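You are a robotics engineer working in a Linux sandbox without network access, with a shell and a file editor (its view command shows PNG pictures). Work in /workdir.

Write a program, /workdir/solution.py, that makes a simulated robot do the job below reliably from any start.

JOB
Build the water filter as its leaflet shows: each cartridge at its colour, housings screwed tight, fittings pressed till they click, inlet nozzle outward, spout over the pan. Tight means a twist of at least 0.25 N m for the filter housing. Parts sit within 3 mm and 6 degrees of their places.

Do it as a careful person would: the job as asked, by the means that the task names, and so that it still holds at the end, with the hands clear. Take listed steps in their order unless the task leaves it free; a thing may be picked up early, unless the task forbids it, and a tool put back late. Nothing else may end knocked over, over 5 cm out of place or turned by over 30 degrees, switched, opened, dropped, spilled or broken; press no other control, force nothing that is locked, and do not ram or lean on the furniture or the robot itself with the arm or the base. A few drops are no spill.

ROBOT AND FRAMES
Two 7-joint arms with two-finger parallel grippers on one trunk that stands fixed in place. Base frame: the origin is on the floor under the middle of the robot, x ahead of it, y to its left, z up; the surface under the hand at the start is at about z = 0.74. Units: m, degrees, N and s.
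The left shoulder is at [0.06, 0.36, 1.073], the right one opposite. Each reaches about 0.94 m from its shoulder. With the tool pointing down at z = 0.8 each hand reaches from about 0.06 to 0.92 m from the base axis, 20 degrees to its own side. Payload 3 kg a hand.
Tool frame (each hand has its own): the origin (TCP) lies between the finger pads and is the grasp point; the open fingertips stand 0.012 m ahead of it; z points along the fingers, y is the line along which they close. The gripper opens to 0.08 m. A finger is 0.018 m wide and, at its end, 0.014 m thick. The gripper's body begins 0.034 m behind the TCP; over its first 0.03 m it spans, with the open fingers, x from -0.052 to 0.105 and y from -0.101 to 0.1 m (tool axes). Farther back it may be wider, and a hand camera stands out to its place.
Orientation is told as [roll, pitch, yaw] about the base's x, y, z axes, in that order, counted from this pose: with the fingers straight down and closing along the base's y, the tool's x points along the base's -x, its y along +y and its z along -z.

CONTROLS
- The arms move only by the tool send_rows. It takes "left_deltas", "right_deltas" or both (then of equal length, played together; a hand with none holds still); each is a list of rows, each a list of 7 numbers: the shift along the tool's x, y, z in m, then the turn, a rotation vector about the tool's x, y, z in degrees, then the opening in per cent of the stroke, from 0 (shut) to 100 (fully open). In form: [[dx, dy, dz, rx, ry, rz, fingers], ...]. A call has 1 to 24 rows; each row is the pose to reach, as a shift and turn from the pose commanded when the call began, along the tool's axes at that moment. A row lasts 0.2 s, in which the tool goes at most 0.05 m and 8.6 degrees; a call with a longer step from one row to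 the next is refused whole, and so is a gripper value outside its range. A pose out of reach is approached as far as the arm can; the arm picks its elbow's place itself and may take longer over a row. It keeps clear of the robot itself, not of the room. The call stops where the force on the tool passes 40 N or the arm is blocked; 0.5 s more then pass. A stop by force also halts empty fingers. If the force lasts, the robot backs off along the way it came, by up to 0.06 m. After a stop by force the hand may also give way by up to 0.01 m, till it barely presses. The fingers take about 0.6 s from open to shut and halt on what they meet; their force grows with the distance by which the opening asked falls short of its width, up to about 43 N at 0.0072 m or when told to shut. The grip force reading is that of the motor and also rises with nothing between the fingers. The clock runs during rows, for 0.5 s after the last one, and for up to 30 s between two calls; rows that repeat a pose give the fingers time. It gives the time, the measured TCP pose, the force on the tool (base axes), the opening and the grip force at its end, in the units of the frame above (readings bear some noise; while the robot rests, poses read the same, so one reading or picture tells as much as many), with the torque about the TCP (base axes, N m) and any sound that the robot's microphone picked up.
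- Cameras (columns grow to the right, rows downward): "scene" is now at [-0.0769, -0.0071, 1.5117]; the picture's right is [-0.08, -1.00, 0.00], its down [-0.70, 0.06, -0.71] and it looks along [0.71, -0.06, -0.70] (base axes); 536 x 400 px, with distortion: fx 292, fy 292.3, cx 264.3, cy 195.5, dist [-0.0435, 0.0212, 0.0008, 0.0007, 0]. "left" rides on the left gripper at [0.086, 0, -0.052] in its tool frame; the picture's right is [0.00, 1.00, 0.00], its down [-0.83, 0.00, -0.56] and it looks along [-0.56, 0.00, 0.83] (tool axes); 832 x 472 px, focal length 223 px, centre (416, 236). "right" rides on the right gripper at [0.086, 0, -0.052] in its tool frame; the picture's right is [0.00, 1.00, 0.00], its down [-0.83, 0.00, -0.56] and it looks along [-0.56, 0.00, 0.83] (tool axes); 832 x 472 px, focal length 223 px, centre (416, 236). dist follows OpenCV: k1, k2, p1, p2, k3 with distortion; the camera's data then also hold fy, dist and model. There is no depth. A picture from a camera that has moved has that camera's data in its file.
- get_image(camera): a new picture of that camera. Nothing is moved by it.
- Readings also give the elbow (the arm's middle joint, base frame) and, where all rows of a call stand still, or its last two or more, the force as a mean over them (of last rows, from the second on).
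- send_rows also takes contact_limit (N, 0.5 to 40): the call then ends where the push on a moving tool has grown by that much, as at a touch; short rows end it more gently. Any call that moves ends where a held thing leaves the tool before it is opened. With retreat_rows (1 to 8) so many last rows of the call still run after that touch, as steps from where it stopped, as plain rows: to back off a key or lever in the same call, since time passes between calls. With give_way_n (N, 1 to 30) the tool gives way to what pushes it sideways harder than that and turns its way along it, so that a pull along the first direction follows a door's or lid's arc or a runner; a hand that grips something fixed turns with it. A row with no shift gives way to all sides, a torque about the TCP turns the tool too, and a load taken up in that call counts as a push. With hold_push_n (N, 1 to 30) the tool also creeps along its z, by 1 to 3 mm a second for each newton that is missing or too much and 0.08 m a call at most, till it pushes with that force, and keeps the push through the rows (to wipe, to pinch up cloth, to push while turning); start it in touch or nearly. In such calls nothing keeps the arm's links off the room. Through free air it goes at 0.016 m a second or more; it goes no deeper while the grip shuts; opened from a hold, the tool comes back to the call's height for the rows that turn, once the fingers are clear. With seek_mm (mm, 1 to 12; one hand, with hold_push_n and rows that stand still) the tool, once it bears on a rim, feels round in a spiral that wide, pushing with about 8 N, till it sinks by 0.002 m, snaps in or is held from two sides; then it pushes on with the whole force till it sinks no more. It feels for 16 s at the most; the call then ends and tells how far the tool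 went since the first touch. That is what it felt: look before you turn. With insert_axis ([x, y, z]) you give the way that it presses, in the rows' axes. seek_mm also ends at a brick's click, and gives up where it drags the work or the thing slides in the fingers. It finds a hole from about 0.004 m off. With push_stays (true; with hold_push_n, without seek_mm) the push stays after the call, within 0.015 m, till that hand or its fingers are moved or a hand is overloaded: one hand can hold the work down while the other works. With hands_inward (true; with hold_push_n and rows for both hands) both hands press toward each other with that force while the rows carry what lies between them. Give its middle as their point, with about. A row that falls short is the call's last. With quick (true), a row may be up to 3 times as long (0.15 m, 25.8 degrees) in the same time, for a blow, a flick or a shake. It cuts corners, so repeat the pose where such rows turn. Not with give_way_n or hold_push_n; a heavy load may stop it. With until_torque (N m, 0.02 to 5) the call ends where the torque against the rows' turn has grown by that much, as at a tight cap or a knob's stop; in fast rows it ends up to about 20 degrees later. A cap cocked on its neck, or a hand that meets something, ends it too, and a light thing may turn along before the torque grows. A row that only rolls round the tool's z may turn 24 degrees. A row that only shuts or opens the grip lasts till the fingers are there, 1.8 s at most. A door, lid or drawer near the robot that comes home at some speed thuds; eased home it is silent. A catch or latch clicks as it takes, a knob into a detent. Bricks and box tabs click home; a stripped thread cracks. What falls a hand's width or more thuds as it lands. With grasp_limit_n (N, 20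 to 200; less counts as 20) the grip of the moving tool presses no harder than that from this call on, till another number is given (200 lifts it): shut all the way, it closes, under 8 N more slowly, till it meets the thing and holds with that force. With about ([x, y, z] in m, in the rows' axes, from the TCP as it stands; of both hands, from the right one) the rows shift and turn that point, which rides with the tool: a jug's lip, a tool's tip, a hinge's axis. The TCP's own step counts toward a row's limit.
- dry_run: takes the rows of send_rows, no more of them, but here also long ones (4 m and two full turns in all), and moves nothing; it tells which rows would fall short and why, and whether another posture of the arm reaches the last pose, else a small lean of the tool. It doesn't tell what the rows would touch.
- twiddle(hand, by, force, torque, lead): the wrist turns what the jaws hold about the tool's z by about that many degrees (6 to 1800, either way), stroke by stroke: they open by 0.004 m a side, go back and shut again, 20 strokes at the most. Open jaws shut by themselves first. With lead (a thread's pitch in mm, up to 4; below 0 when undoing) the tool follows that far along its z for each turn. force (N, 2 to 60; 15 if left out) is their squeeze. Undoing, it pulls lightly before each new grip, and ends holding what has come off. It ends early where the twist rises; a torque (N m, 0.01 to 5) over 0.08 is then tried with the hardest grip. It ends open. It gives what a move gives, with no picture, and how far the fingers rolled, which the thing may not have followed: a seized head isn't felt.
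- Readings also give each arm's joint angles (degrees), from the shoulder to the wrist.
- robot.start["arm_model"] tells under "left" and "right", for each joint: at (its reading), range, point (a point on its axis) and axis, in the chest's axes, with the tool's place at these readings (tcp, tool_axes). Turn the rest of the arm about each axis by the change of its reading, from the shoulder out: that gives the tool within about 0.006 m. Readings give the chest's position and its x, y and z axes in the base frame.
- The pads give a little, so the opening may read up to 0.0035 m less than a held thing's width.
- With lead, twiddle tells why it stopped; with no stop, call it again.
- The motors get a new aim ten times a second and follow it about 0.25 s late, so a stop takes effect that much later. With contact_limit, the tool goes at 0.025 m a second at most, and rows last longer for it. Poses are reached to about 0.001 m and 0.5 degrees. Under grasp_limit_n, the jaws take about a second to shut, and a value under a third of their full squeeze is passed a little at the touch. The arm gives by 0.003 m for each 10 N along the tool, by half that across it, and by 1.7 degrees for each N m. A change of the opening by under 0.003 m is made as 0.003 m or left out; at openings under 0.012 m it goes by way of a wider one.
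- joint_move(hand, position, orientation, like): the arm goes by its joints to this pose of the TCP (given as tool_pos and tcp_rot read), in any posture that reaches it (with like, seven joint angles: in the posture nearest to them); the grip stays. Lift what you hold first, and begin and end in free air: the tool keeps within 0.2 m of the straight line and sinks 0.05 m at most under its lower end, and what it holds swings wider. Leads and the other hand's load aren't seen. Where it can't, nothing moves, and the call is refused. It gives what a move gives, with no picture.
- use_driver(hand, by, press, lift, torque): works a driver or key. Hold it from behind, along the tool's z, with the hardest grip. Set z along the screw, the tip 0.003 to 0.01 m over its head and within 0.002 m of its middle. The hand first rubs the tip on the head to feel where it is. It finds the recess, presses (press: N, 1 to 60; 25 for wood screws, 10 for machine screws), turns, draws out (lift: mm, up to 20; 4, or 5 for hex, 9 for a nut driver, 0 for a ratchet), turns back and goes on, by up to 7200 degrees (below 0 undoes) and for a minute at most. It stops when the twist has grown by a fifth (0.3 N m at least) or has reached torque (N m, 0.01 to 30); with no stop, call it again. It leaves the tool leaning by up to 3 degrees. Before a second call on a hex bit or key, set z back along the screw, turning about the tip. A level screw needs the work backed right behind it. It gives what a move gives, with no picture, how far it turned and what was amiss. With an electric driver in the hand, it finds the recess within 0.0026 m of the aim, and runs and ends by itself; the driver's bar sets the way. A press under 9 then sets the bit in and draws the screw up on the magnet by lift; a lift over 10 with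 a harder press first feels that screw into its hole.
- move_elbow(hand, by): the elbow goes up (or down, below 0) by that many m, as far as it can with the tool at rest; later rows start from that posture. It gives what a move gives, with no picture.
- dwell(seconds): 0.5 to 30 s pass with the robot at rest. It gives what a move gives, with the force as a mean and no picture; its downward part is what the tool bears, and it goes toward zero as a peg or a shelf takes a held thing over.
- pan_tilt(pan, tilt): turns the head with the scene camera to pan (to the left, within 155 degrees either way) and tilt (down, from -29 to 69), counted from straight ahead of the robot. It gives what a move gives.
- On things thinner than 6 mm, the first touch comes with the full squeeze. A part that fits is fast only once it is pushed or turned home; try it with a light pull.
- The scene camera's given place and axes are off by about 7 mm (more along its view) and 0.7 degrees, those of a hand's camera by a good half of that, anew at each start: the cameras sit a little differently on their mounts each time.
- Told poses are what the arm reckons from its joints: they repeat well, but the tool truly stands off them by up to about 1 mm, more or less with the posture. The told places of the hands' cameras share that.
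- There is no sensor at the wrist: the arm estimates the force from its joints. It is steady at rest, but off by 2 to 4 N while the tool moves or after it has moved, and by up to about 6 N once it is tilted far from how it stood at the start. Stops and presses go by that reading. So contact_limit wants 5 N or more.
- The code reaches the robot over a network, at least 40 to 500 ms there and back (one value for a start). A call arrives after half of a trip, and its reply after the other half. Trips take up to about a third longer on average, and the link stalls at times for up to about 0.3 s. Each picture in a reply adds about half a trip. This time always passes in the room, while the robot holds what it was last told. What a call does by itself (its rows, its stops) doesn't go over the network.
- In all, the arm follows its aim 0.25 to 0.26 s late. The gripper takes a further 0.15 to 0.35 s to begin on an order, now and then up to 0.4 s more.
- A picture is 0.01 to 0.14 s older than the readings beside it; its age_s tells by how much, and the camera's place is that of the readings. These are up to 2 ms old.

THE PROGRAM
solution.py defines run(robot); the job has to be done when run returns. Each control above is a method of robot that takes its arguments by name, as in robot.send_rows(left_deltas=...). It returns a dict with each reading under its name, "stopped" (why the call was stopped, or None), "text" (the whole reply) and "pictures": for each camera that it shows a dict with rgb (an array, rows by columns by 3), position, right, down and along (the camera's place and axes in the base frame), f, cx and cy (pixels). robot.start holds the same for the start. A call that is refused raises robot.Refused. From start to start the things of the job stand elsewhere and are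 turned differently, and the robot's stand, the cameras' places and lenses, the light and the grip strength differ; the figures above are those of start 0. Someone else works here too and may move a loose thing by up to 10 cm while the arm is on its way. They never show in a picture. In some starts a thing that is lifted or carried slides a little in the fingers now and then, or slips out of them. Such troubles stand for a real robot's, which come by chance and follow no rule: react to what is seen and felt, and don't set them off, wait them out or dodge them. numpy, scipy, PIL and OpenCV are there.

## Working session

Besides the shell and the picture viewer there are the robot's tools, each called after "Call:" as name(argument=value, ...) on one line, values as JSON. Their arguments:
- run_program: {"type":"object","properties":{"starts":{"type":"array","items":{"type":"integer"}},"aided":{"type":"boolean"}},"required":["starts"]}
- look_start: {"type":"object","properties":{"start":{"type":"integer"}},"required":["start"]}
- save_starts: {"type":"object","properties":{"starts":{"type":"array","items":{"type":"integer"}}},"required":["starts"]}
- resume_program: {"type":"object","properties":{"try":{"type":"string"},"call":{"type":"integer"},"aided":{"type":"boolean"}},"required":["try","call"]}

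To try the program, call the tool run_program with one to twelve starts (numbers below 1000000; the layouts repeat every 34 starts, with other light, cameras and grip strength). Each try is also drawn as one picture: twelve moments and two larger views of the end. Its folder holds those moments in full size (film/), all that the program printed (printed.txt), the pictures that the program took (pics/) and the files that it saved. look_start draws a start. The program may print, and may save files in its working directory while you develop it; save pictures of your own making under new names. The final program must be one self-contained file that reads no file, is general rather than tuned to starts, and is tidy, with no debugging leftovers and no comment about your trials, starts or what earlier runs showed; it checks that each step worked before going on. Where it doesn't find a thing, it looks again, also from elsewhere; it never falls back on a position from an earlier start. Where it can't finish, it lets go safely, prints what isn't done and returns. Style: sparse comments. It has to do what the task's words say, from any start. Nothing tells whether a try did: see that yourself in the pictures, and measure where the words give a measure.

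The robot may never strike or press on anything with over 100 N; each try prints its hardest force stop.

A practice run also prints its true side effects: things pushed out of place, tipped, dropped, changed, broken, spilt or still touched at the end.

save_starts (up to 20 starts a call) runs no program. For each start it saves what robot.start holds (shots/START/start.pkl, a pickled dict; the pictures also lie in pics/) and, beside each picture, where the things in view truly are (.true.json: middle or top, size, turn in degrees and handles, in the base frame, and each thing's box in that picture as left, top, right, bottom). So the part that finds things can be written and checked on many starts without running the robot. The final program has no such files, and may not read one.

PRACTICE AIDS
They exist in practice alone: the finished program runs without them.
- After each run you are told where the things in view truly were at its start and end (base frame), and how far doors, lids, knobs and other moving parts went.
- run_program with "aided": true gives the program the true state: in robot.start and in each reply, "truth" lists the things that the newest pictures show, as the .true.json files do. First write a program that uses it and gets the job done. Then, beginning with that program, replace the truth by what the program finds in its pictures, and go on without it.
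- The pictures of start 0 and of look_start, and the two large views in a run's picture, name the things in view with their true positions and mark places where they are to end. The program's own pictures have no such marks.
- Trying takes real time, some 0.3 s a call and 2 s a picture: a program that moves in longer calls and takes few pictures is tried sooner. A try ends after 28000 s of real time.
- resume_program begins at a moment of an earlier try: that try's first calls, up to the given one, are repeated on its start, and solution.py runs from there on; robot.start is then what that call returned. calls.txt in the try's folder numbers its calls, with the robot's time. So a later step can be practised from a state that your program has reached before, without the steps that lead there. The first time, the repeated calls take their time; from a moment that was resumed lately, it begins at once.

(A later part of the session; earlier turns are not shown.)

Call:
run_program(starts=[1,3,6,8,12,4,10,15,16,17])

```text
start 1: the program did not end by itself; ended at 1701 s after 684 calls; force stops 0; side effects: none; picture: runs/025_start1/film.png
truly, at the start (base frame, m): sealing ring middle [0.583, 0.335, 0.76], turned -90.0 degrees; sediment cartridge middle [0.668, 0.32, 0.796], turned -172.0 degrees; sealing ring middle [0.583, 0.245, 0.76], turned -90.0 degrees; carbon cartridge middle [0.668, 0.224, 0.796], turned -90.0 degrees; sealing ring middle [0.678, -0.37, 0.76], turned -90.0 degrees; mineral cartridge middle [0.727, 0.38, 0.796], turned 10.0 degrees; inlet sieve middle [0.803, -0.33, 0.762], turned -160.0 degrees; drip pan middle [0.593, -0.25, 0.758], turned -90.0 degrees; drip grid middle [0.431, -0.213, 0.752], turned -154.0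 degrees; spout collar middle [0.763, -0.335, 0.762], turned -90.0 degrees; filter housing middle [0.811, 0.35, 0.774], turned -103.0 degrees; filter housing middle [0.807, 0.269, 0.776], turned 0.0 degrees; filter housing middle [0.852, 0.126, 0.767], turned 0.0 degrees; link tube middle [0.826, -0.121, 0.751], turned -111.0 degrees; link tube middle [0.804, 0.025, 0.756], turned -94.0 degrees; inlet elbow middle [0.699, -0.279, 0.76], turned -115.0 degrees
truly, at the end (base frame, m): sealing ring middle [0.668, 0.12, 0.781], turned -90.0 degrees; sediment cartridge middle [0.668, 0.32, 0.796], turned -172.0 degrees; sealing ring middle [0.668, 0.035, 0.781], turned -89.0 degrees; carbon cartridge middle [0.668, 0.224, 0.796], turned -90.0 degrees; sealing ring middle [0.669, -0.05, 0.781], turned -56.0 degrees; mineral cartridge middle [0.727, 0.38, 0.796], turned 10.0 degrees; drip pan middle [0.589, -0.14, 0.788], turned -90.0 degrees; drip grid middle [0.589, -0.14, 0.795], turned -90.0 degrees; spout collar middle [0.673, -0.139, 0.783], turned -60.0 degrees; filter housing middle [0.811, 0.35, 0.774], turned -103.0 degrees; filter housing middle [0.807, 0.269, 0.776], turned 0.0 degrees; filter housing middle [0.852, 0.126, 0.767], turned 0.0 degrees; link tube middle [0.578, 0.087, 0.798], turned -90.0 degrees; link tube middle [0.578, 0.021, 0.798], turned 90.0 degrees; inlet elbow middle [0.577, 0.153, 0.799], turned -89.0 degrees; flush stopper middle [0.578, -0.029, 0.795], turned -121.0 degrees

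start 3: the program ran to its end; ended at 1700 s after 621 calls; force stops 0; side effects: none; picture: runs/025_start3/film.png
truly, at the start (base frame, m): sealing ring middle [0.583, 0.335, 0.76], turned -90.0 degrees; sediment cartridge middle [0.678, 0.279, 0.796], turned 88.0 degrees; sealing ring middle [0.583, 0.245, 0.76], turned -90.0 degrees; carbon cartridge middle [0.668, 0.224, 0.796], turned -90.0 degrees; sealing ring middle [0.678, -0.37, 0.76], turned -90.0 degrees; mineral cartridge middle [0.668, 0.36, 0.796], turned -90.0 degrees; inlet sieve middle [0.735, -0.272, 0.762], turned -149.0 degrees; drip pan middle [0.437, -0.148, 0.749], turned 105.0 degrees; drip grid middle [0.531, -0.348, 0.757], turned 180.0 degrees; spout collar middle [0.763, -0.335, 0.762], turned -90.0 degrees; filter housing middle [0.734, 0.38, 0.775], turned 90.0 degrees; filter housing middle [0.759, 0.255, 0.776], turned 0.0 degrees; filter housing middle [0.765, 0.184, 0.809], turned -90.0 degrees; link tube middle [0.833, 0.034, 0.747], turned -103.0 degrees; link tube middle [0.747, 0.003, 0.756], turned 103.0 degrees; inlet elbow middle [0.819, -0.393, 0.754], turned -7.0 degrees
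truly, at the end (base frame, m): sealing ring middle [0.583, 0.335, 0.76], turned -90.0 degrees; sediment cartridge middle [0.678, 0.279, 0.796], turned 88.0 degrees; sealing ring middle [0.583, 0.245, 0.76], turned -90.0 degrees; carbon cartridge middle [0.668, 0.224, 0.796], turned -90.0 degrees; sealing ring middle [0.678, -0.37, 0.76], turned -90.0 degrees; mineral cartridge middle [0.668, 0.36, 0.796], turned -90.0 degrees; drip pan middle [0.437, -0.148, 0.749], turned 105.0 degrees; drip grid middle [0.531, -0.348, 0.757], turned 180.0 degrees; spout collar middle [0.763, -0.335, 0.762], turned -90.0 degrees; filter housing middle [0.734, 0.38, 0.775], turned 90.0 degrees; filter housing middle [0.759, 0.255, 0.776], turned 0.0 degrees; filter housing middle [0.765, 0.184, 0.809], turned -90.0 degrees; link tube middle [0.578, 0.021, 0.798], turned 90.0 degrees; link tube middle [0.578, 0.087, 0.798], turned 91.0 degrees; inlet elbow middle [0.578, 0.154, 0.799], turned -93.0 degrees; flush stopper middle [0.848, -0.152, 0.748], turned 80.0 degrees
cut short

start 6: the program did not end by itself; ended at 1514 s after 624 calls; force stops 0; side effects: none; picture: runs/025_start6/film.png
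truly, at the start (base frame, m): sealing ring middle [0.633, 0.235, 0.76], turned -90.0 degrees; sediment cartridge middle [0.735, 0.179, 0.796], turned -161.0 degrees; sealing ring middle [0.633, 0.145, 0.76], turned -90.0 degrees; carbon cartridge middle [0.718, 0.124, 0.796], turned -90.0 degrees; sealing ring middle [0.728, -0.47, 0.76], turned -90.0 degrees; mineral cartridge middle [0.722, 0.287, 0.796], turned -111.0 degrees; inlet sieve middle [0.871, -0.479, 0.753], turned 176.0 degrees; drip pan middle [0.557, -0.337, 0.754], turned 113.0 degrees; drip grid middle [0.62, -0.506, 0.761], turned 15.0 degrees; spout collar middle [0.813, -0.435, 0.762], turned -90.0 degrees; filter housing middle [0.796, 0.261, 0.776], turned -142.0 degrees; filter housing middle [0.798, 0.163, 0.776], turned 31.0 degrees; filter housing middle [0.885, 0.045, 0.771], turned -12.0 degrees; link tube middle [0.865, -0.149, 0.752], turned 131.0 degrees; link tube middle [0.874, -0.208, 0.752], turned -171.0 degrees; inlet elbow middle [0.728, -0.346, 0.769], turned -90.0 degrees
truly, at the end (base frame, m): sealing ring middle [0.718, -0.149, 0.781], turned -114.0 degrees; sediment cartridge middle [0.735, 0.179, 0.796], turned -161.0 degrees; sealing ring middle [0.718, 0.02, 0.781], turned -58.0 degrees; carbon cartridge middle [0.718, 0.124, 0.796], turned -90.0 degrees; sealing ring middle [0.718, -0.065, 0.781], turned -57.0 degrees; mineral cartridge middle [0.722, 0.287, 0.796], turned -111.0 degrees; drip pan middle [0.639, -0.24, 0.788], turned 90.0 degrees; drip grid middle [0.639, -0.24, 0.795], turned 90.0 degrees; spout collar middle [0.724, -0.24, 0.783], turned -117.0 degrees; filter housing middle [0.796, 0.261, 0.776], turned -142.0 degrees; filter housing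 middle [0.798, 0.163, 0.776], turned 31.0 degrees; filter housing middle [0.885, 0.045, 0.771], turned -12.0 degrees; link tube middle [0.629, -0.079, 0.798], turned 90.0 degrees; link tube middle [0.629, -0.013, 0.798], turned 90.0 degrees; inlet elbow middle [0.629, 0.054, 0.799], turned -89.0 degrees; flush stopper middle [0.629, -0.129, 0.795], turned -67.0 degrees

start 8: the program ran to its end; ended at 1266 s after 429 calls; force stops 0; side effects: none; picture: runs/025_start8/film.png
truly, at the start (base frame, m): sealing ring middle [0.583, 0.285, 0.76], turned -90.0 degrees; sediment cartridge middle [0.652, 0.242, 0.796], turned -165.0 degrees; sealing ring middle [0.583, 0.195, 0.76], turned -90.0 degrees; carbon cartridge middle [0.668, 0.174, 0.796], turned -90.0 degrees; sealing ring middle [0.678, -0.42, 0.76], turned -90.0 degrees; mineral cartridge middle [0.659, 0.329, 0.796], turned 134.0 degrees; inlet sieve middle [0.628, -0.454, 0.762], turned -22.0 degrees; drip pan middle [0.519, -0.331, 0.755], turned -127.0 degrees; drip grid middle [0.537, -0.416, 0.757], turned -6.0 degrees; spout collar middle [0.763, -0.385, 0.762], turned -90.0 degrees; filter housing middle [0.788, 0.31, 0.775], turned 0.0 degrees; filter housing middle [0.765, 0.222, 0.809], turned -90.0 degrees; filter housing middle [0.765, 0.134, 0.809], turned -90.0 degrees; link tube middle [0.838, -0.241, 0.747], turned 79.0 degrees; link tube middle [0.741, 0.042, 0.756], turned 54.0 degrees; inlet elbow middle [0.652, -0.333, 0.76], turned -1.0 degrees
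truly, at the end (base frame, m): sealing ring middle [0.583, 0.285, 0.76], turned -90.0 degrees; sediment cartridge middle [0.652, 0.242, 0.796], turned -165.0 degrees; sealing ring middle [0.583, 0.195, 0.76], turned -90.0 degrees; carbon cartridge middle [0.668, 0.174, 0.796], turned -90.0 degrees; sealing ring middle [0.678, -0.42, 0.76], turned -90.0 degrees; mineral cartridge middle [0.659, 0.329, 0.796], turned 134.0 degrees; inlet sieve middle [0.578, 0.095, 0.792], turned 14.0 degrees; drip pan middle [0.519, -0.331, 0.755], turned -127.0 degrees; drip grid middle [0.537, -0.416, 0.757], turned -6.0 degrees; spout collar middle [0.763, -0.385, 0.762], turned -90.0 degrees; filter housing middle [0.788, 0.31, 0.775], turned 0.0 degrees; filter housing middle [0.765, 0.222, 0.809], turned -90.0 degrees; filter housing middle [0.765, 0.134, 0.809], turned -90.0 degrees; link tube middle [0.838, -0.241, 0.747], turned 79.0 degrees; link tube middle [0.578, 0.037, 0.798], turned 90.0 degrees; inlet elbow middle [0.652, -0.333, 0.76], turned -1.0 degrees
cut short

start 12: the program ran to its end; ended at 1328 s after 442 calls; force stops 0; side effects: none; picture: runs/025_start12/film.png
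truly, at the start (base frame, m): sealing ring middle [0.583, 0.335, 0.76], turned -90.0 degrees; sediment cartridge middle [0.665, 0.277, 0.796], turned -70.0 degrees; sealing ring middle [0.583, 0.245, 0.76], turned -90.0 degrees; carbon cartridge middle [0.668, 0.224, 0.796], turned -90.0 degrees; sealing ring middle [0.678, -0.37, 0.76], turned -90.0 degrees; mineral cartridge middle [0.668, 0.36, 0.796], turned -90.0 degrees; inlet sieve middle [0.788, -0.258, 0.762], turned 24.0 degrees; drip pan middle [0.401, -0.225, 0.749], turned -176.0 degrees; drip grid middle [0.451, -0.382, 0.752], turned -114.0 degrees; spout collar middle [0.763, -0.335, 0.762], turned -90.0 degrees; filter housing middle [0.792, 0.383, 0.775], turned 0.0 degrees; filter housing middle [0.78, 0.272, 0.775], turned 0.0 degrees; filter housing middle [0.774, 0.181, 0.776], turned 48.0 degrees; link tube middle [0.794, 0.079, 0.756], turned 77.0 degrees; link tube middle [0.838, -0.198, 0.747], turned 99.0 degrees; inlet elbow middle [0.637, -0.252, 0.76], turned 114.0 degrees
truly, at the end (base frame, m): sealing ring middle [0.583, 0.335, 0.76], turned -90.0 degrees; sediment cartridge middle [0.665, 0.277, 0.796], turned -70.0 degrees; sealing ring middle [0.583, 0.245, 0.76], turned -90.0 degrees; carbon cartridge middle [0.668, 0.224, 0.796], turned -90.0 degrees; sealing ring middle [0.678, -0.37, 0.76], turned -90.0 degrees; mineral cartridge middle [0.668, 0.36, 0.796], turned -90.0 degrees; inlet sieve middle [0.578, 0.146, 0.792], turned 16.0 degrees; drip pan middle [0.401, -0.225, 0.749], turned -176.0 degrees; drip grid middle [0.451, -0.382, 0.752], turned -114.0 degrees; spout collar middle [0.763, -0.335, 0.762], turned -90.0 degrees; filter housing middle [0.792, 0.383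, 0.775], turned 0.0 degrees; filter housing middle [0.78, 0.272, 0.775], turned 0.0 degrees; filter housing middle [0.774, 0.181, 0.776], turned 48.0 degrees; link tube middle [0.578, 0.087, 0.798], turned 90.0 degrees; link tube middle [0.838, -0.198, 0.747], turned 99.0 degrees; inlet elbow middle [0.637, -0.252, 0.76], turned 114.0 degrees
cut short

start 4: the program did not end by itself; ended at 2343 s after 845 calls; force stops 0; side effects: none; picture: runs/025_start4/film.png
truly, at the start (base frame, m): sealing ring middle [0.583, 0.385, 0.76], turned -90.0 degrees; sediment cartridge middle [0.661, 0.332, 0.796], turned 87.0 degrees; sealing ring middle [0.583, 0.295, 0.76], turned -90.0 degrees; carbon cartridge middle [0.668, 0.274, 0.796], turned -90.0 degrees; sealing ring middle [0.678, -0.32, 0.76], turned -90.0 degrees; mineral cartridge middle [0.668, 0.41, 0.796], turned -90.0 degrees; inlet sieve middle [0.725, -0.354, 0.762], turned 33.0 degrees; drip pan middle [0.614, -0.233, 0.758], turned 25.0 degrees; drip grid middle [0.423, -0.133, 0.752], turned -95.0 degrees; spout collar middle [0.763, -0.285, 0.762], turned -90.0 degrees; filter housing middle [0.777, 0.444, 0.775], turned 90.0 degrees; filter housing middle [0.756, 0.351, 0.776], turned -1.0 degrees; filter housing middle [0.841, 0.215, 0.768], turned -10.0 degrees; link tube middle [0.761, -0.1, 0.756], turned 171.0 degrees; link tube middle [0.751, 0.062, 0.756], turned -117.0 degrees; inlet elbow middle [0.789, -0.226, 0.76], turned -161.0 degrees
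truly, at the end (base frame, m): sealing ring middle [0.668, 0.17, 0.781], turned -117.0 degrees; sediment cartridge middle [0.668, 0.17, 0.838], turned 81.0 degrees; sealing ring middle [0.668, 0.085, 0.781], turned -120.0 degrees; carbon cartridge middle [0.668, 0.084, 0.838], turned -115.0 degrees; sealing ring middle [0.668, 0.0, 0.781], turned -33.0 degrees; mineral cartridge middle [0.668, 0.41, 0.796], turned -90.0 degrees; drip pan middle [0.587, -0.09, 0.788], turned 90.0 degrees; drip grid middle [0.587, -0.09, 0.795], turned -90.0 degrees; spout collar middle [0.673, -0.091, 0.783], turned -121.0 degrees; filter housing middle [0.777, 0.444, 0.775], turned 90.0 degrees; filter housing middle [0.756, 0.351, 0.776], turned -2.0 degrees; filter housing middle [0.841, 0.215, 0.768], turned -10.0 degrees; link tube middle [0.578, 0.137, 0.798], turned 90.0 degrees; link tube middle [0.578, 0.071, 0.798], turned 90.0 degrees; inlet elbow middle [0.578, 0.204, 0.799], turned -91.0 degrees; flush stopper middle [0.578, 0.021, 0.795], turned -132.0 degrees

start 10: the program did not end by itself; ended at 2095 s after 824 calls; force stops 0; side effects: none; picture: runs/025_start10/film.png
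truly, at the start (base frame, m): sealing ring middle [0.583, 0.285, 0.76], turned -90.0 degrees; sediment cartridge middle [0.704, 0.234, 0.796], turned -72.0 degrees; sealing ring middle [0.583, 0.195, 0.76], turned -90.0 degrees; carbon cartridge middle [0.668, 0.174, 0.796], turned -90.0 degrees; sealing ring middle [0.678, -0.42, 0.76], turned -90.0 degrees; mineral cartridge middle [0.676, 0.34, 0.796], turned -68.0 degrees; inlet sieve middle [0.817, -0.464, 0.753], turned -92.0 degrees; drip pan middle [0.433, -0.211, 0.749], turned 172.0 degrees; drip grid middle [0.618, -0.34, 0.761], turned 118.0 degrees; spout collar middle [0.763, -0.385, 0.762], turned -90.0 degrees; filter housing middle [0.766, 0.345, 0.775], turned 0.0 degrees; filter housing middle [0.822, 0.235, 0.773], turned 0.0 degrees; filter housing middle [0.765, 0.134, 0.809], turned -90.0 degrees; link tube middle [0.837, -0.002, 0.747], turned -133.0 degrees; link tube middle [0.772, 0.054, 0.764], turned -165.0 degrees; inlet elbow middle [0.678, -0.296, 0.769], turned -90.0 degrees
truly, at the end (base frame, m): sealing ring middle [0.583, 0.291, 0.758], turned -89.0 degrees; sediment cartridge middle [0.704, 0.234, 0.796], turned -72.0 degrees; sealing ring middle [0.668, 0.07, 0.781], turned -62.0 degrees; carbon cartridge middle [0.668, 0.174, 0.796], turned -90.0 degrees; sealing ring middle [0.668, -0.015, 0.781], turned -28.0 degrees; mineral cartridge middle [0.676, 0.34, 0.796], turned -68.0 degrees; drip pan middle [0.588, -0.191, 0.788], turned 90.0 degrees; drip grid middle [0.618, -0.34, 0.761], turned 118.0 degrees; spout collar middle [0.673, -0.19, 0.783], turned -122.0 degrees; filter housing middle [0.766, 0.345, 0.775], turned 0.0 degrees; filter housing middle [0.822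, 0.235, 0.773], turned 0.0 degrees; filter housing middle [0.765, 0.134, 0.809], turned -90.0 degrees; link tube middle [0.578, -0.029, 0.798], turned 90.0 degrees; link tube middle [0.578, 0.037, 0.798], turned 90.0 degrees; inlet elbow middle [0.578, 0.104, 0.799], turned -89.0 degrees; flush stopper middle [0.578, -0.079, 0.795], turned -114.0 degrees

start 15: the program ran to its end; ended at 3183 s after 1120 calls; force stops 0; side effects: none; picture: runs/025_start15/film.png
truly, at the start (base frame, m): sealing ring middle [0.583, 0.485, 0.76], turned -90.0 degrees; sediment cartridge middle [0.668, 0.442, 0.796], turned -90.0 degrees; sealing ring middle [0.583, 0.395, 0.76], turned -90.0 degrees; carbon cartridge middle [0.668, 0.374, 0.796], turned -90.0 degrees; sealing ring middle [0.678, -0.22, 0.76], turned -90.0 degrees; mineral cartridge middle [0.735, 0.542, 0.796], turned 144.0 degrees; inlet sieve middle [0.644, -0.108, 0.762], turned 105.0 degrees; drip pan middle [0.407, 0.037, 0.749], turned 19.0 degrees; drip grid middle [0.594, -0.235, 0.761], turned 15.0 degrees; spout collar middle [0.763, -0.185, 0.762], turned -90.0 degrees; filter housing middle [0.819, 0.501, 0.773], turned 0.0 degrees; filter housing middle [0.782, 0.406, 0.775], turned 0.0 degrees; filter housing middle [0.765, 0.334, 0.809], turned -90.0 degrees; link tube middle [0.829, 0.156, 0.747], turned 83.0 degrees; link tube middle [0.763, 0.031, 0.766], turned 93.0 degrees; inlet elbow middle [0.678, -0.096, 0.769], turned -90.0 degrees
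truly, at the end (base frame, m): sealing ring middle [0.669, 0.271, 0.781], turned -89.0 degrees; sediment cartridge middle [0.668, 0.27, 0.838], turned -117.0 degrees; sealing ring middle [0.668, 0.185, 0.781], turned -89.0 degrees; carbon cartridge middle [0.668, 0.185, 0.838], turned -103.0 degrees; sealing ring middle [0.668, 0.101, 0.781], turned -57.0 degrees; mineral cartridge middle [0.668, 0.101, 0.838], turned 76.0 degrees; drip pan middle [0.59, 0.011, 0.788], turned 90.0 degrees; drip grid middle [0.591, 0.011, 0.795], turned 90.0 degrees; spout collar middle [0.674, 0.011, 0.783], turned -60.0 degrees; filter housing middle [0.669, 0.101, 0.843], turned 47.0 degrees; filter housing middle [0.669, 0.186, 0.843], turned 2.0 degrees; filter housing middle [0.668, 0.271, 0.843], turned 68.0 degrees; link tube middle [0.579, 0.171, 0.798], turned 90.0 degrees; link tube middle [0.579, 0.237, 0.798], turned 90.0 degrees; inlet elbow middle [0.576, 0.304, 0.799], turned -74.0 degrees; flush stopper middle [0.579, 0.121, 0.795], turned -148.0 degrees

start 16: the program ran to its end; ended at 497 s after 117 calls; force stops 0; side effects: none; picture: runs/025_start16/film.png
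truly, at the start (base frame, m): sealing ring middle [0.583, 0.285, 0.76], turned -90.0 degrees; sediment cartridge middle [0.668, 0.242, 0.796], turned -90.0 degrees; sealing ring middle [0.583, 0.195, 0.76], turned -90.0 degrees; carbon cartridge middle [0.697, 0.164, 0.796], turned 1.0 degrees; sealing ring middle [0.678, -0.42, 0.76], turned -90.0 degrees; mineral cartridge middle [0.652, 0.297, 0.796], turned -87.0 degrees; inlet sieve middle [0.802, -0.372, 0.762], turned 149.0 degrees; drip pan middle [0.457, -0.216, 0.749], turned -109.0 degrees; drip grid middle [0.563, -0.355, 0.761], turned -77.0 degrees; spout collar middle [0.763, -0.385, 0.762], turned -90.0 degrees; filter housing middle [0.746, 0.334, 0.776], turned 7.0 degrees; filter housing middle [0.765, 0.222, 0.809], turned -90.0 degrees; filter housing middle [0.765, 0.134, 0.809], turned -90.0 degrees; link tube middle [0.805, 0.016, 0.753], turned 29.0 degrees; link tube middle [0.836, 0.08, 0.747], turned -83.0 degrees; inlet elbow middle [0.669, -0.34, 0.76], turned -133.0 degrees
truly, at the end (base frame, m): sealing ring middle [0.583, 0.285, 0.76], turned -90.0 degrees; sediment cartridge middle [0.668, 0.242, 0.796], turned -90.0 degrees; sealing ring middle [0.583, 0.195, 0.76], turned -90.0 degrees; carbon cartridge middle [0.697, 0.164, 0.796], turned 1.0 degrees; sealing ring middle [0.678, -0.42, 0.76], turned -90.0 degrees; mineral cartridge middle [0.652, 0.297, 0.796], turned -87.0 degrees; inlet sieve middle [0.802, -0.372, 0.762], turned 149.0 degrees; drip pan middle [0.457, -0.216, 0.749], turned -109.0 degrees; drip grid middle [0.563, -0.355, 0.761], turned -77.0 degrees; spout collar middle [0.763, -0.385, 0.762], turned -90.0 degrees; filter housing middle [0.746, 0.334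, 0.776], turned 7.0 degrees; filter housing middle [0.765, 0.222, 0.809], turned -90.0 degrees; filter housing middle [0.765, 0.134, 0.809], turned -90.0 degrees; link tube middle [0.819, 0.019, 0.752], turned -15.0 degrees; link tube middle [0.836, 0.08, 0.747], turned -83.0 degrees; inlet elbow middle [0.669, -0.34, 0.76], turned -133.0 degrees
cut short

start 17: the program did not end by itself; ended at 321 s after 165 calls; force stops 0; side effects: none; picture: runs/025_start17/film.png
truly, at the start (base frame, m): sealing ring middle [0.583, 0.485, 0.76], turned -90.0 degrees; sediment cartridge middle [0.7, 0.425, 0.796], turned 115.0 degrees; sealing ring middle [0.583, 0.395, 0.76], turned -90.0 degrees; carbon cartridge middle [0.668, 0.374, 0.796], turned -90.0 degrees; sealing ring middle [0.678, -0.22, 0.76], turned -90.0 degrees; mineral cartridge middle [0.736, 0.544, 0.796], turned 172.0 degrees; inlet sieve middle [0.697, -0.153, 0.762], turned -29.0 degrees; drip pan middle [0.417, -0.087, 0.749], turned -113.0 degrees; drip grid middle [0.531, -0.242, 0.757], turned -45.0 degrees; spout collar middle [0.763, -0.185, 0.762], turned -90.0 degrees; filter housing middle [0.846, 0.518, 0.768], turned 0.0 degrees; filter housing middle [0.765, 0.422, 0.809], turned -90.0 degrees; filter housing middle [0.852, 0.332, 0.767], turned 0.0 degrees; link tube middle [0.841, 0.219, 0.747], turned -106.0 degrees; link tube middle [0.767, 0.132, 0.756], turned 178.0 degrees; inlet elbow middle [0.632, -0.085, 0.76], turned -8.0 degrees
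truly, at the end (base frame, m): sealing ring middle [0.583, 0.485, 0.76], turned -90.0 degrees; sediment cartridge middle [0.7, 0.425, 0.796], turned 115.0 degrees; sealing ring middle [0.583, 0.395, 0.76], turned -90.0 degrees; carbon cartridge middle [0.668, 0.374, 0.796], turned -90.0 degrees; sealing ring middle [0.678, -0.22, 0.76], turned -90.0 degrees; mineral cartridge middle [0.736, 0.544, 0.796], turned 172.0 degrees; inlet sieve middle [0.697, -0.153, 0.762], turned -29.0 degrees; drip pan middle [0.417, -0.087, 0.749], turned -113.0 degrees; drip grid middle [0.531, -0.242, 0.757], turned -45.0 degrees; spout collar middle [0.763, -0.185, 0.762], turned -90.0 degrees; filter housing middle [0.846, 0.518, 0.768], turned 0.0 degrees; filter housing middle [0.765, 0.422, 0.809], turned -90.0 degrees; filter housing middle [0.852, 0.332, 0.767], turned 0.0 degrees; link tube middle [0.864, 0.248, 0.755], turned -82.0 degrees; link tube middle [0.578, 0.237, 0.798], turned 90.0 degrees; inlet elbow middle [0.632, -0.085, 0.76], turned -8.0 degrees
```

```bash
cd /workdir; for s in 1 6 4 10 17; do echo "== $s"; tail -5 runs/025_start$s/printed.txt | cut -c1-300; tail -3 runs/025_start$s/log.txt | cut -c1-200; done; sed -n 80,200p dev/hooks.py; dmesg 2>/dev/null | tail -5
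```

```text
== 1
== sediment cartridge (40.0 125.0 838.8) [c684 t1700.8 r2767 u350]
  plan stand filter housing (178.8 273.3 775.5) tilt 98 w/o 4.6 l w51+16 lean 17 18.8s
  plan stand filter housing (223.2 130.6 768.2) tilt 90 w/o none 8.8s
== 6
DONE drip grid off [ 0.6 -0.5  2.2] turn 0.3 [c624 t1513.1 r2368 u301]
== sediment cartridge (40.0 125.0 838.8) [c624 t1513.1 r2368 u301]
  plan stand filter housing (206.2 149.5 774.6) tilt 85 w/o none 11.5s
== 4
DONE carbon cartridge off [ 0.1 -0.2  0.9] turn 0.6 [c845 t2341.4 r3340 u439]
== mineral cartridge (40.0 -45.0 838.8) [c845 t2341.4 r3340 u439]
  plan stand filter housing (212.9 169.5 767.6) tilt 90 w/o none 8.3s
== 10
  FOUND sealing ring (102.6 275.2 800.0) tilt 93 az 100 least 0.47 last q 0.53 e 0.43 f 0.54 s 0.3 lead 0.08
  plan direct sealing ring (102.6 275.2 800.0) tilt 93  none 59.0s
  plan stand sealing ring (102.6 275.2 800.0) tilt 93  none 72.8s
== 17
  plan stand link tube (232.5 105.8 754.7) tilt 131 w/o none 3.4s
  plan fetch link tube (232.5 105.8 754.7) tilt 131 w/o 2.4 l w51+16 lean 26 5.4s
  plan stand filter housing (223.4 187.3 768.6) tilt 90  none 14.6s
    was = bench.missing(kind); old(bench, kind, views, *a)
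    for p in was:
        if p.pose is not None: log(f"  FOUND {kind.name} {mm(p.pose)} tilt {tilt(p.pose)} az {np.degrees(np.arctan2(p.pose[1, 2], p.pose[0, 2])):.0f} least {a[-1]} last {sight(_S['found'])}")
def show(pl): return f'{pl.cost:.1f} {pl.arm.side[0]} w{pl.width * 1e3:.0f}+{(pl.gap - pl.width) * 1e3:.0f} lean {angle((pl.part.pose @ pl.tool)[:3, 2], -Z):.0f}' if pl else 'none'
for _n in ('direct', 'stand', 'fetch'):
    @wrap(Job, _n)
    def _(old, job, part, seat, obs, n=_n):
        t = _time.time(); pl = old(job, part, seat, obs); log(f"  plan {n} {part.kind.name} {mm(part.pose)} tilt {tilt(part.pose)} {'w/o' if len(obs) < len(job.bench.known(part)) else ''} {show(pl)} {_time.time() - t:.1f}s"); return pl
for _n in ('take', 'insert', 'set_down', 'press', 'centre', 'screw', 'search', 'recover', 'make_room', 'study', 'reconsider'):
    @wrap(Job, _n)
    def _(old, job, *a, n=_n):
        what = f'{a[0].stage} {a[0].part.kind.name} {show(a[0])} tcp {mm(a[0].tool)}' if n == 'take' else a[0].kind.name if a and hasattr(a[0], 'kind') else ''
        log(f' {n.upper()} {what} {clock()}')
        try: return old(job, *a)
        except Trouble as e:
            if n == 'recover' or n == 'set_down': log(' trouble in', n, e)
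            raise
@wrap(Worker, 'carry')
def _(old, job, *a):
    T = old(job, *a); log(f'  carried to {mm(T)} tilt {tilt(T)} lean {angle(job.arm.pose[:3, 2], -Z):.0f} {clock()}'); return T
def _state(job):
    parts = job.bench.parts; plain = lambda o: {k: v for k, v in vars(o).items() if k not in ('robot', 'kind', 'load', 'seat')}
    return dict(arms=[plain(a) for a in job.arms], arm=job.arms.index(job.arm), parts=[plain(p) for p in parts], views=_S['views'], calls=_S['calls'],
                done={SEATS.index(p.seat): k for k, p in enumerate(parts) if p.seat}, start=_S['start'])
def restore(job, d):
    parts = job.bench.parts
    for a, s in zip(job.arms, d['arms']): vars(a).update({'datum': s['anchor'], **s})
    for p, s in zip(parts, d['parts']): vars(p).update(s)
    job.arm = job.arms[d['arm']]
    for k, v in d['done'].items(): parts[v].seat = SEATS[k]
    _S['views'], _S['calls'] = d['views'], d['calls']
@wrap(Job, 'advance')
def _(old, job, seat, slack):
    if not job.arm.load: pickle.dump(_state(job), open(f"ck{_S['calls']:04d}.pkl", 'wb'))
    log(f'== {seat.kind.name} {mm(seat.pose)} {clock()}')
    if _S['calls'] > LIMIT or _time.time() - _S['t0'] > REAL or SEATS.index(seat) >= STOP: raise KeyboardInterrupt
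    try:
        old(job, seat, slack); part = next((p for p in job.bench.parts if p.seat is seat), None)
    except (Trouble, ValueError) as e:
        log(' TROUBLE', e if isinstance(e, Trouble) else _tb.format_exc()); _S['troubles'] = _S.get('troubles', 0) + 1
        if _S['troubles'] > TROUBLES: raise KeyboardInterrupt
        raise
    if part: log(f'DONE {seat.kind.name} off {((place(part.pose) - place(seat.pose)) * 1e3).round(1)} turn {mismatch(seat.kind, seat.pose, part.pose)[1]:.1f} {clock()}')
@wrap(Lookout, 'begin')
def _(old, job, robot):
    _S['job'] = job
    restore(job, _S['resume']) if RESUME else old(job, robot)
    log('MISSING', [p.kind.name for p in job.bench.missing()], clock())
RESUME, LIMIT, REAL, STOP, TROUBLES = None, 4000, 9000, 99, 12
_run = run
def run(robot):
    r = _S['robot'] = _Robot(robot)
    if RESUME:
        _S['resume'] = pickle.load(open(RESUME, 'rb')); r.start = _S['resume']['start']
    _S['start'] = {**r.start, 'pictures': {k: {a: b for a, b in v.items() if a != 'rgb'} for k, v in r.start['pictures'].items()}}
    try: _run(r)
    except KeyboardInterrupt: log('CUT SHORT'); print('cut short')
    except Exception: log(_tb.format_exc()); print('exception')
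    log('END', clock())
```

```bash
cd /workdir; for s in 1 6 4 10 17; do echo "== $s"; ls runs/025_start$s | grep -v -E '^(v[0-9]|ck)' | tr '\n' ' '; wc -c runs/025_start$s/printed.txt; tail -2 runs/025_start$s/calls.txt | cut -c1-200; done; cat src/f_plan.py
```

```text
== 1
calls.txt film film.png log.txt pics printed.txt solution.py 0 runs/025_start1/printed.txt
683 1700.8 s dwell
684 1701.3 s get_image
== 6
calls.txt film film.png log.txt pics printed.txt solution.py 0 runs/025_start6/printed.txt
623 1513.1 s dwell
624 1513.6 s get_image
== 4
calls.txt film film.png log.txt pics printed.txt solution.py 0 runs/025_start4/printed.txt
844 2341.4 s dwell
845 2342.1 s get_image
== 10
calls.txt film film.png log.txt pics printed.txt solution.py 0 runs/025_start10/printed.txt
822 2094.8 s dwell
823 2095.2 s get_image
== 17
calls.txt film film.png log.txt pics printed.txt solution.py 0 runs/025_start17/printed.txt
164 317.4 s get_image
165 320.6 s send_rows


# Choosing where to look from, and how to take a part so that it can be put where it has to go.


def viewpoints(arm, centre, size, screens, obstacles, others):
    """Tool poses from which the camera sees a thing past the screens, and from another side than the other eyes; with costs."""
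    sides = [Z] + [(turn(Z, a) @ turn(Y, t))[:3, 2] for t in (20, 38, 55) for a in range(0, 360, 30)]
    eyes = np.array([centre + side * (0.115 + size) * k for side in sides for k in (1, 1.3, 1.7, 2.2)])
    probes = centre + DIRECTIONS[:100:5] * size * 0.6
    probes = probes[distance(screens, probes) > 0] if (distance(screens, probes) > 0).any() else probes
    costs = 6 * (cast(screens, eyes[:, None], probes - eyes[:, None]) < 0.98).mean(1) + 2 * np.log(norm(eyes - centre))
    for other in others:
        costs += 3 * np.clip(1 - angle(eyes - centre, other - centre) / 55, 0, 1)
    turns = np.array([turn(Z, yaw) @ turn(Y, pitch) @ DOWN for yaw in range(0, 360, 30) for pitch in (0, 28)])
    tools = (shift(eyes)[:, None] @ turns @ shift(-place(arm.mount))).reshape(-1, 4, 4)
    costs = np.repeat(costs, len(turns)) + 0.3 * (1 + tools[:, 2, 2] > 0.01)
    local = apply(inverse(tools), probes)
    q = apply(inverse(arm.mount), local)
    hidden = cast(fingers(arm.gap) + PALM[:2], place(arm.mount), local - place(arm.mount)) < 1
    costs += 6 * (hidden | (abs(q[..., :2]) > q[..., 2:] * (1.3, 0.8)).any(-1)).mean(1)
    costs += 2 * norm(place(tools) - place(arm.pose)) + 0.35 * norm(rotvec(tools @ inverse(arm.pose)))
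    best = np.argsort(costs)[:1200]
    best = best[arm.clearance(tools[best], obstacles) > 0.018]
    return tools[best], costs[best]


def comfort(rise):
    """The cost of a tool's lean, from how much its fingers point up: none straight down, and infinite from below."""
    lean = np.degrees(np.arccos(np.clip(-rise, -1, 1)))
    return np.where(lean < 100, (lean / 60) ** 2 + np.maximum(lean - 90, 0), np.inf)


def pad_depth(points):
    """How far points in the tool's frame lie inside the edges of the pads."""
    return np.minimum(0.009 - abs(points[..., 0]), np.minimum(points[..., 2] + 0.006, 0.012 - points[..., 2]))


def holds(grips, pose, lean, step):
    """Families of tool poses, in a part's frame, that put the pads on its grips and differ in place only; with costs."""
    up = pose[2, :3]
    level = unit(np.cross(Z, up) + 1e-6 * X)
    for line, width, axis in grips:
        across = [axis, -axis] if axis is not None else turn(Z, np.arange(0, 360, step))[:, :3, :3] @ level
        length, along = norm(line[1] - line[0]), unit(line[1] - line[0])
        points = np.linspace(*line, int(length / 0.001) + 1)
        places = line.mean(0) + along * np.linspace(-1, 1, 23 if length > 0.005 else 29)[:, None] * (length / 2 + 0.012)
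        for y in (y for y in across if abs(up @ y) < 0.6):
            aside = np.cross(y, along)
            tcps = (places[:, None] + aside * np.arange(-0.01, 0.011, 0.002)[:, None]).reshape(-1, 3)
            for R in turn(y, np.arange(0, 360, 15 if abs(up[2]) > 0.8 else 7.5))[:, :3, :3] @ np.c_[aside, y, along]:
                if -up @ R[:, 2] > np.cos(np.radians(lean)):
                    depth = pad_depth((points - tcps[:, None]) @ R)
                    span = np.clip(depth / 0.002, 0, 1).sum(1) * 0.001
                    costs = 2 * np.clip(1 - span / min(length + 0.001, 0.013), 0, 1) + 2 * abs(up @ y)
                    costs += 2 * np.clip(1 - depth.max(1) / 0.007, 0, 1) ** 2 + 20 * abs((tcps - line[0]) @ aside)
                    costs += 15 * norm(np.cross(tcps, up)) + 15 * np.maximum(tcps @ up, 0)
                    costs += np.clip(1 - pad_depth((points - up * 0.004 - tcps[:, None]) @ R).max(1) / 0.004, 0, 1.5)
                    fit = (depth.max(1) > min(0.0022, length / 5)) & (span > (min(0.0045, length / 2) if length > 0.005 else 0))
                    if fit.any():
                        yield frame(R, tcps[fit]), costs[fit], width, line.mean(0)


def room_cost(room):
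    return np.where(room > 0.0003, 1.5 * np.clip(1 - room / 0.003, 0, 1) ** 2 + 0.4 * np.clip(1 - room / 0.008, 0, 1), np.inf)


def backed(tools, way):
    """Tool poses drawn back as nearly upward as can be while keeping between the same two planes of the pads."""
    closing = tools[..., :3, 1]
    return shift(unit(Z - closing * closing[..., 2:]) * np.asarray(way)[..., None]) @ tools


def way_in(tools, gaps, obstacles, heights=(0, 0.007, 0.018, 0.035, 0.06)):
    """The least room round the open hand on its way down to each pose."""
    room = np.full(len(tools), 0.008)
    for height in heights:
        free = room > 0
        room[free] = np.minimum(room[free], hand_clearance(backed(tools[free], height), gaps[free], obstacles, 0.008))
    return room


def way_off(tools, widths, obstacles, sink=0.0):
    """The least room round the hand where it puts a part: shut and pushing that much deeper, then open on its way up."""
    shut = hand_clearance(lifted(tools, -sink), widths, obstacles, 0.001)
    return np.where(shut > 0.0003, way_in(tools, np.minimum(0.08, widths + 0.007), obstacles), shut)


def leading(groups, costs, count):
    """The cheapest few of each group, by index."""
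    order = np.lexsort((costs, groups))
    rank = np.arange(len(order)) - np.searchsorted(groups[order], groups[order])
    return order[(rank < count) & np.isfinite(costs[order])]


class Plan:
    """How to move a part: the tool's pose on it before and after closing, the width and the opening there, and where it may go."""

    def __init__(self, cost, part, arm, posture, tool, closed, width, gap, goals):
        self.cost, self.part, self.arm, self.posture, self.stage = cost, part, arm, posture, None
        self.tool, self.closed, self.width, self.gap, self.goals = tool, closed, width, gap, goals


class Planner:
    """Plans for one part as it lies now, up to some lean of the tool. Rough ones may take it endwise or askew."""

    def __init__(self, part, obstacles, arms, lean=92, rough=False):
        self.part, self.obstacles, self.arms, self.costs = part, obstacles, arms, np.zeros(0)
        kind, pose, families = part.kind, part.pose, []
        for tools, costs, width, middle in holds(kind.grips + kind.tips * rough, pose, lean, 5 if rough and kind in LARGE else 15):
            for skew in (0, -15, 15, -30, 30) if rough and abs(pose[2, 2]) < 0.8 and kind.radius < 0.04 else (0,):
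                families.append((about(middle, turn(pose[2, :3], skew)) @ tools, tools, costs + abs(skew) / 20, costs * 0 + width))
        if not families:
            return
        middles, slack = np.array([frame(tools[0, :3, :3], place(tools).mean(0)) for tools, *_ in families]), 0.009 + kind.radius / 3
        likely = PALM_CLOUD.clearance(pose @ middles, obstacles, 1e-4 - slack) > -slack
        families = [family for family, keep in zip(families, likely) if keep] or families[:1]
        tools, closed, costs, widths = (np.concatenate(column) for column in zip(*families))
        family = np.repeat(np.arange(len(families)), [len(f[0]) for f in families])
        costs += 1.5 * np.clip(1 - distance(kind.solids, place(closed @ arms[0].mount)) / 0.05, 0, 1)
        for failed in part.failed:
            costs += 2.5 * (norm(rotvec(pose @ tools @ inverse(failed))) < 0.3)
        k = np.flatnonzero(hand_clearance(pose @ tools, widths + 0.005, obstacles, 0.001) > 0.0003)
        k = k[hand_clearance(closed[k], widths[k] + 0.0005, kind.solids, 0.001) > -0.0003]
        k = k[leading(family[k], costs[k] + RANDOM.uniform(0, 0.4, len(k)), 8 if rough else 20)]
        gaps = np.minimum(0.08, widths[k] + np.array([0.024, 0.016, 0.01, 0.006])[:, None])
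        totals = np.array([cost + room_cost(way_in(pose @ tools[k], gap, obstacles + moved(pose, kind.solids)))
                           for gap, cost in zip(gaps, (0.1, 0, 0.25, 0.7))])
        self.tools, self.closed, self.widths, self.family = tools[k], closed[k], widths[k], family[k]
        self.costs, self.gaps = totals.min(0) + costs[k] + comfort((pose @ tools[k])[:, 2, 2]), gaps[totals.argmin(0), np.arange(len(k))]
        first, strains = leading(self.family, self.costs, 1), np.full(len(families), np.inf)
        if len(first):
            strains[self.family[first]] = np.min([arm.postures(pose @ self.tools[first], obstacles)[1] for arm in arms], 0)
        self.strains = strains[self.family]

    def best(self, targets, extra, lean=1.0, sink=0.0):
        """The cheapest plan that brings the part to one of the targets, or None. The lean at the target is weighted."""
        if not len(targets) or not len(self.costs):
            return None
        bounds = self.costs[:, None] + lean * comfort(targets[:, 2, :3] @ self.closed[:, :3, 2].T).T + extra
        hopes = bounds + 0.5 * self.strains[:, None] + RANDOM.uniform(0, 0.3, bounds.shape)
        order = np.argsort(hopes, None)[:np.isfinite(hopes).sum()]
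        plans, tried = [], set()
        for first in range(0, min(len(order), 20000), 1000):
            k, t = np.unravel_index(order[first:first + 1000], bounds.shape)
            if plans and min(plan.cost for plan in plans) < hopes[k, t].min() + 1.5:
                break
            room = way_off(targets[t] @ self.closed[k], self.widths[k], self.obstacles, sink)
            costs, pairs = bounds[k, t] + room_cost(room), self.family[k] * len(targets) + t
            best = sorted((n for n in leading(pairs, costs, 1) if pairs[n] not in tried), key=(costs + 0.5 * self.strains[k]).__getitem__)[:60]
            tried.update(pairs[best])
            plans += self.reachable(costs[best], k[best], targets[t[best]], (targets, extra)) if best else []
        return min(plans, key=lambda plan: plan.cost, default=None)

    def reachable(self, costs, chosen, targets, goals):
        plans = []
        ends = np.stack([self.part.pose @ self.tools[chosen], targets @ self.closed[chosen]], 1).reshape(-1, 4, 4)
        for arm in self.arms:
            q, strain = arm.postures(ends, self.obstacles)
            above = arm.converge(backed(ends, 0.04), q).reshape(-1, 2, 7)
            totals = costs + 0.5 * strain.reshape(-1, 2).sum(1) + 0.15 * np.ptp(above, axis=1).max(1)
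            plans += [Plan(total, self.part, arm, postures[0], self.tools[k], self.closed[k], self.widths[k], self.gaps[k], goals)
                      for total, k, postures in zip(totals, chosen, above) if np.isfinite(total)]
        return plans
```

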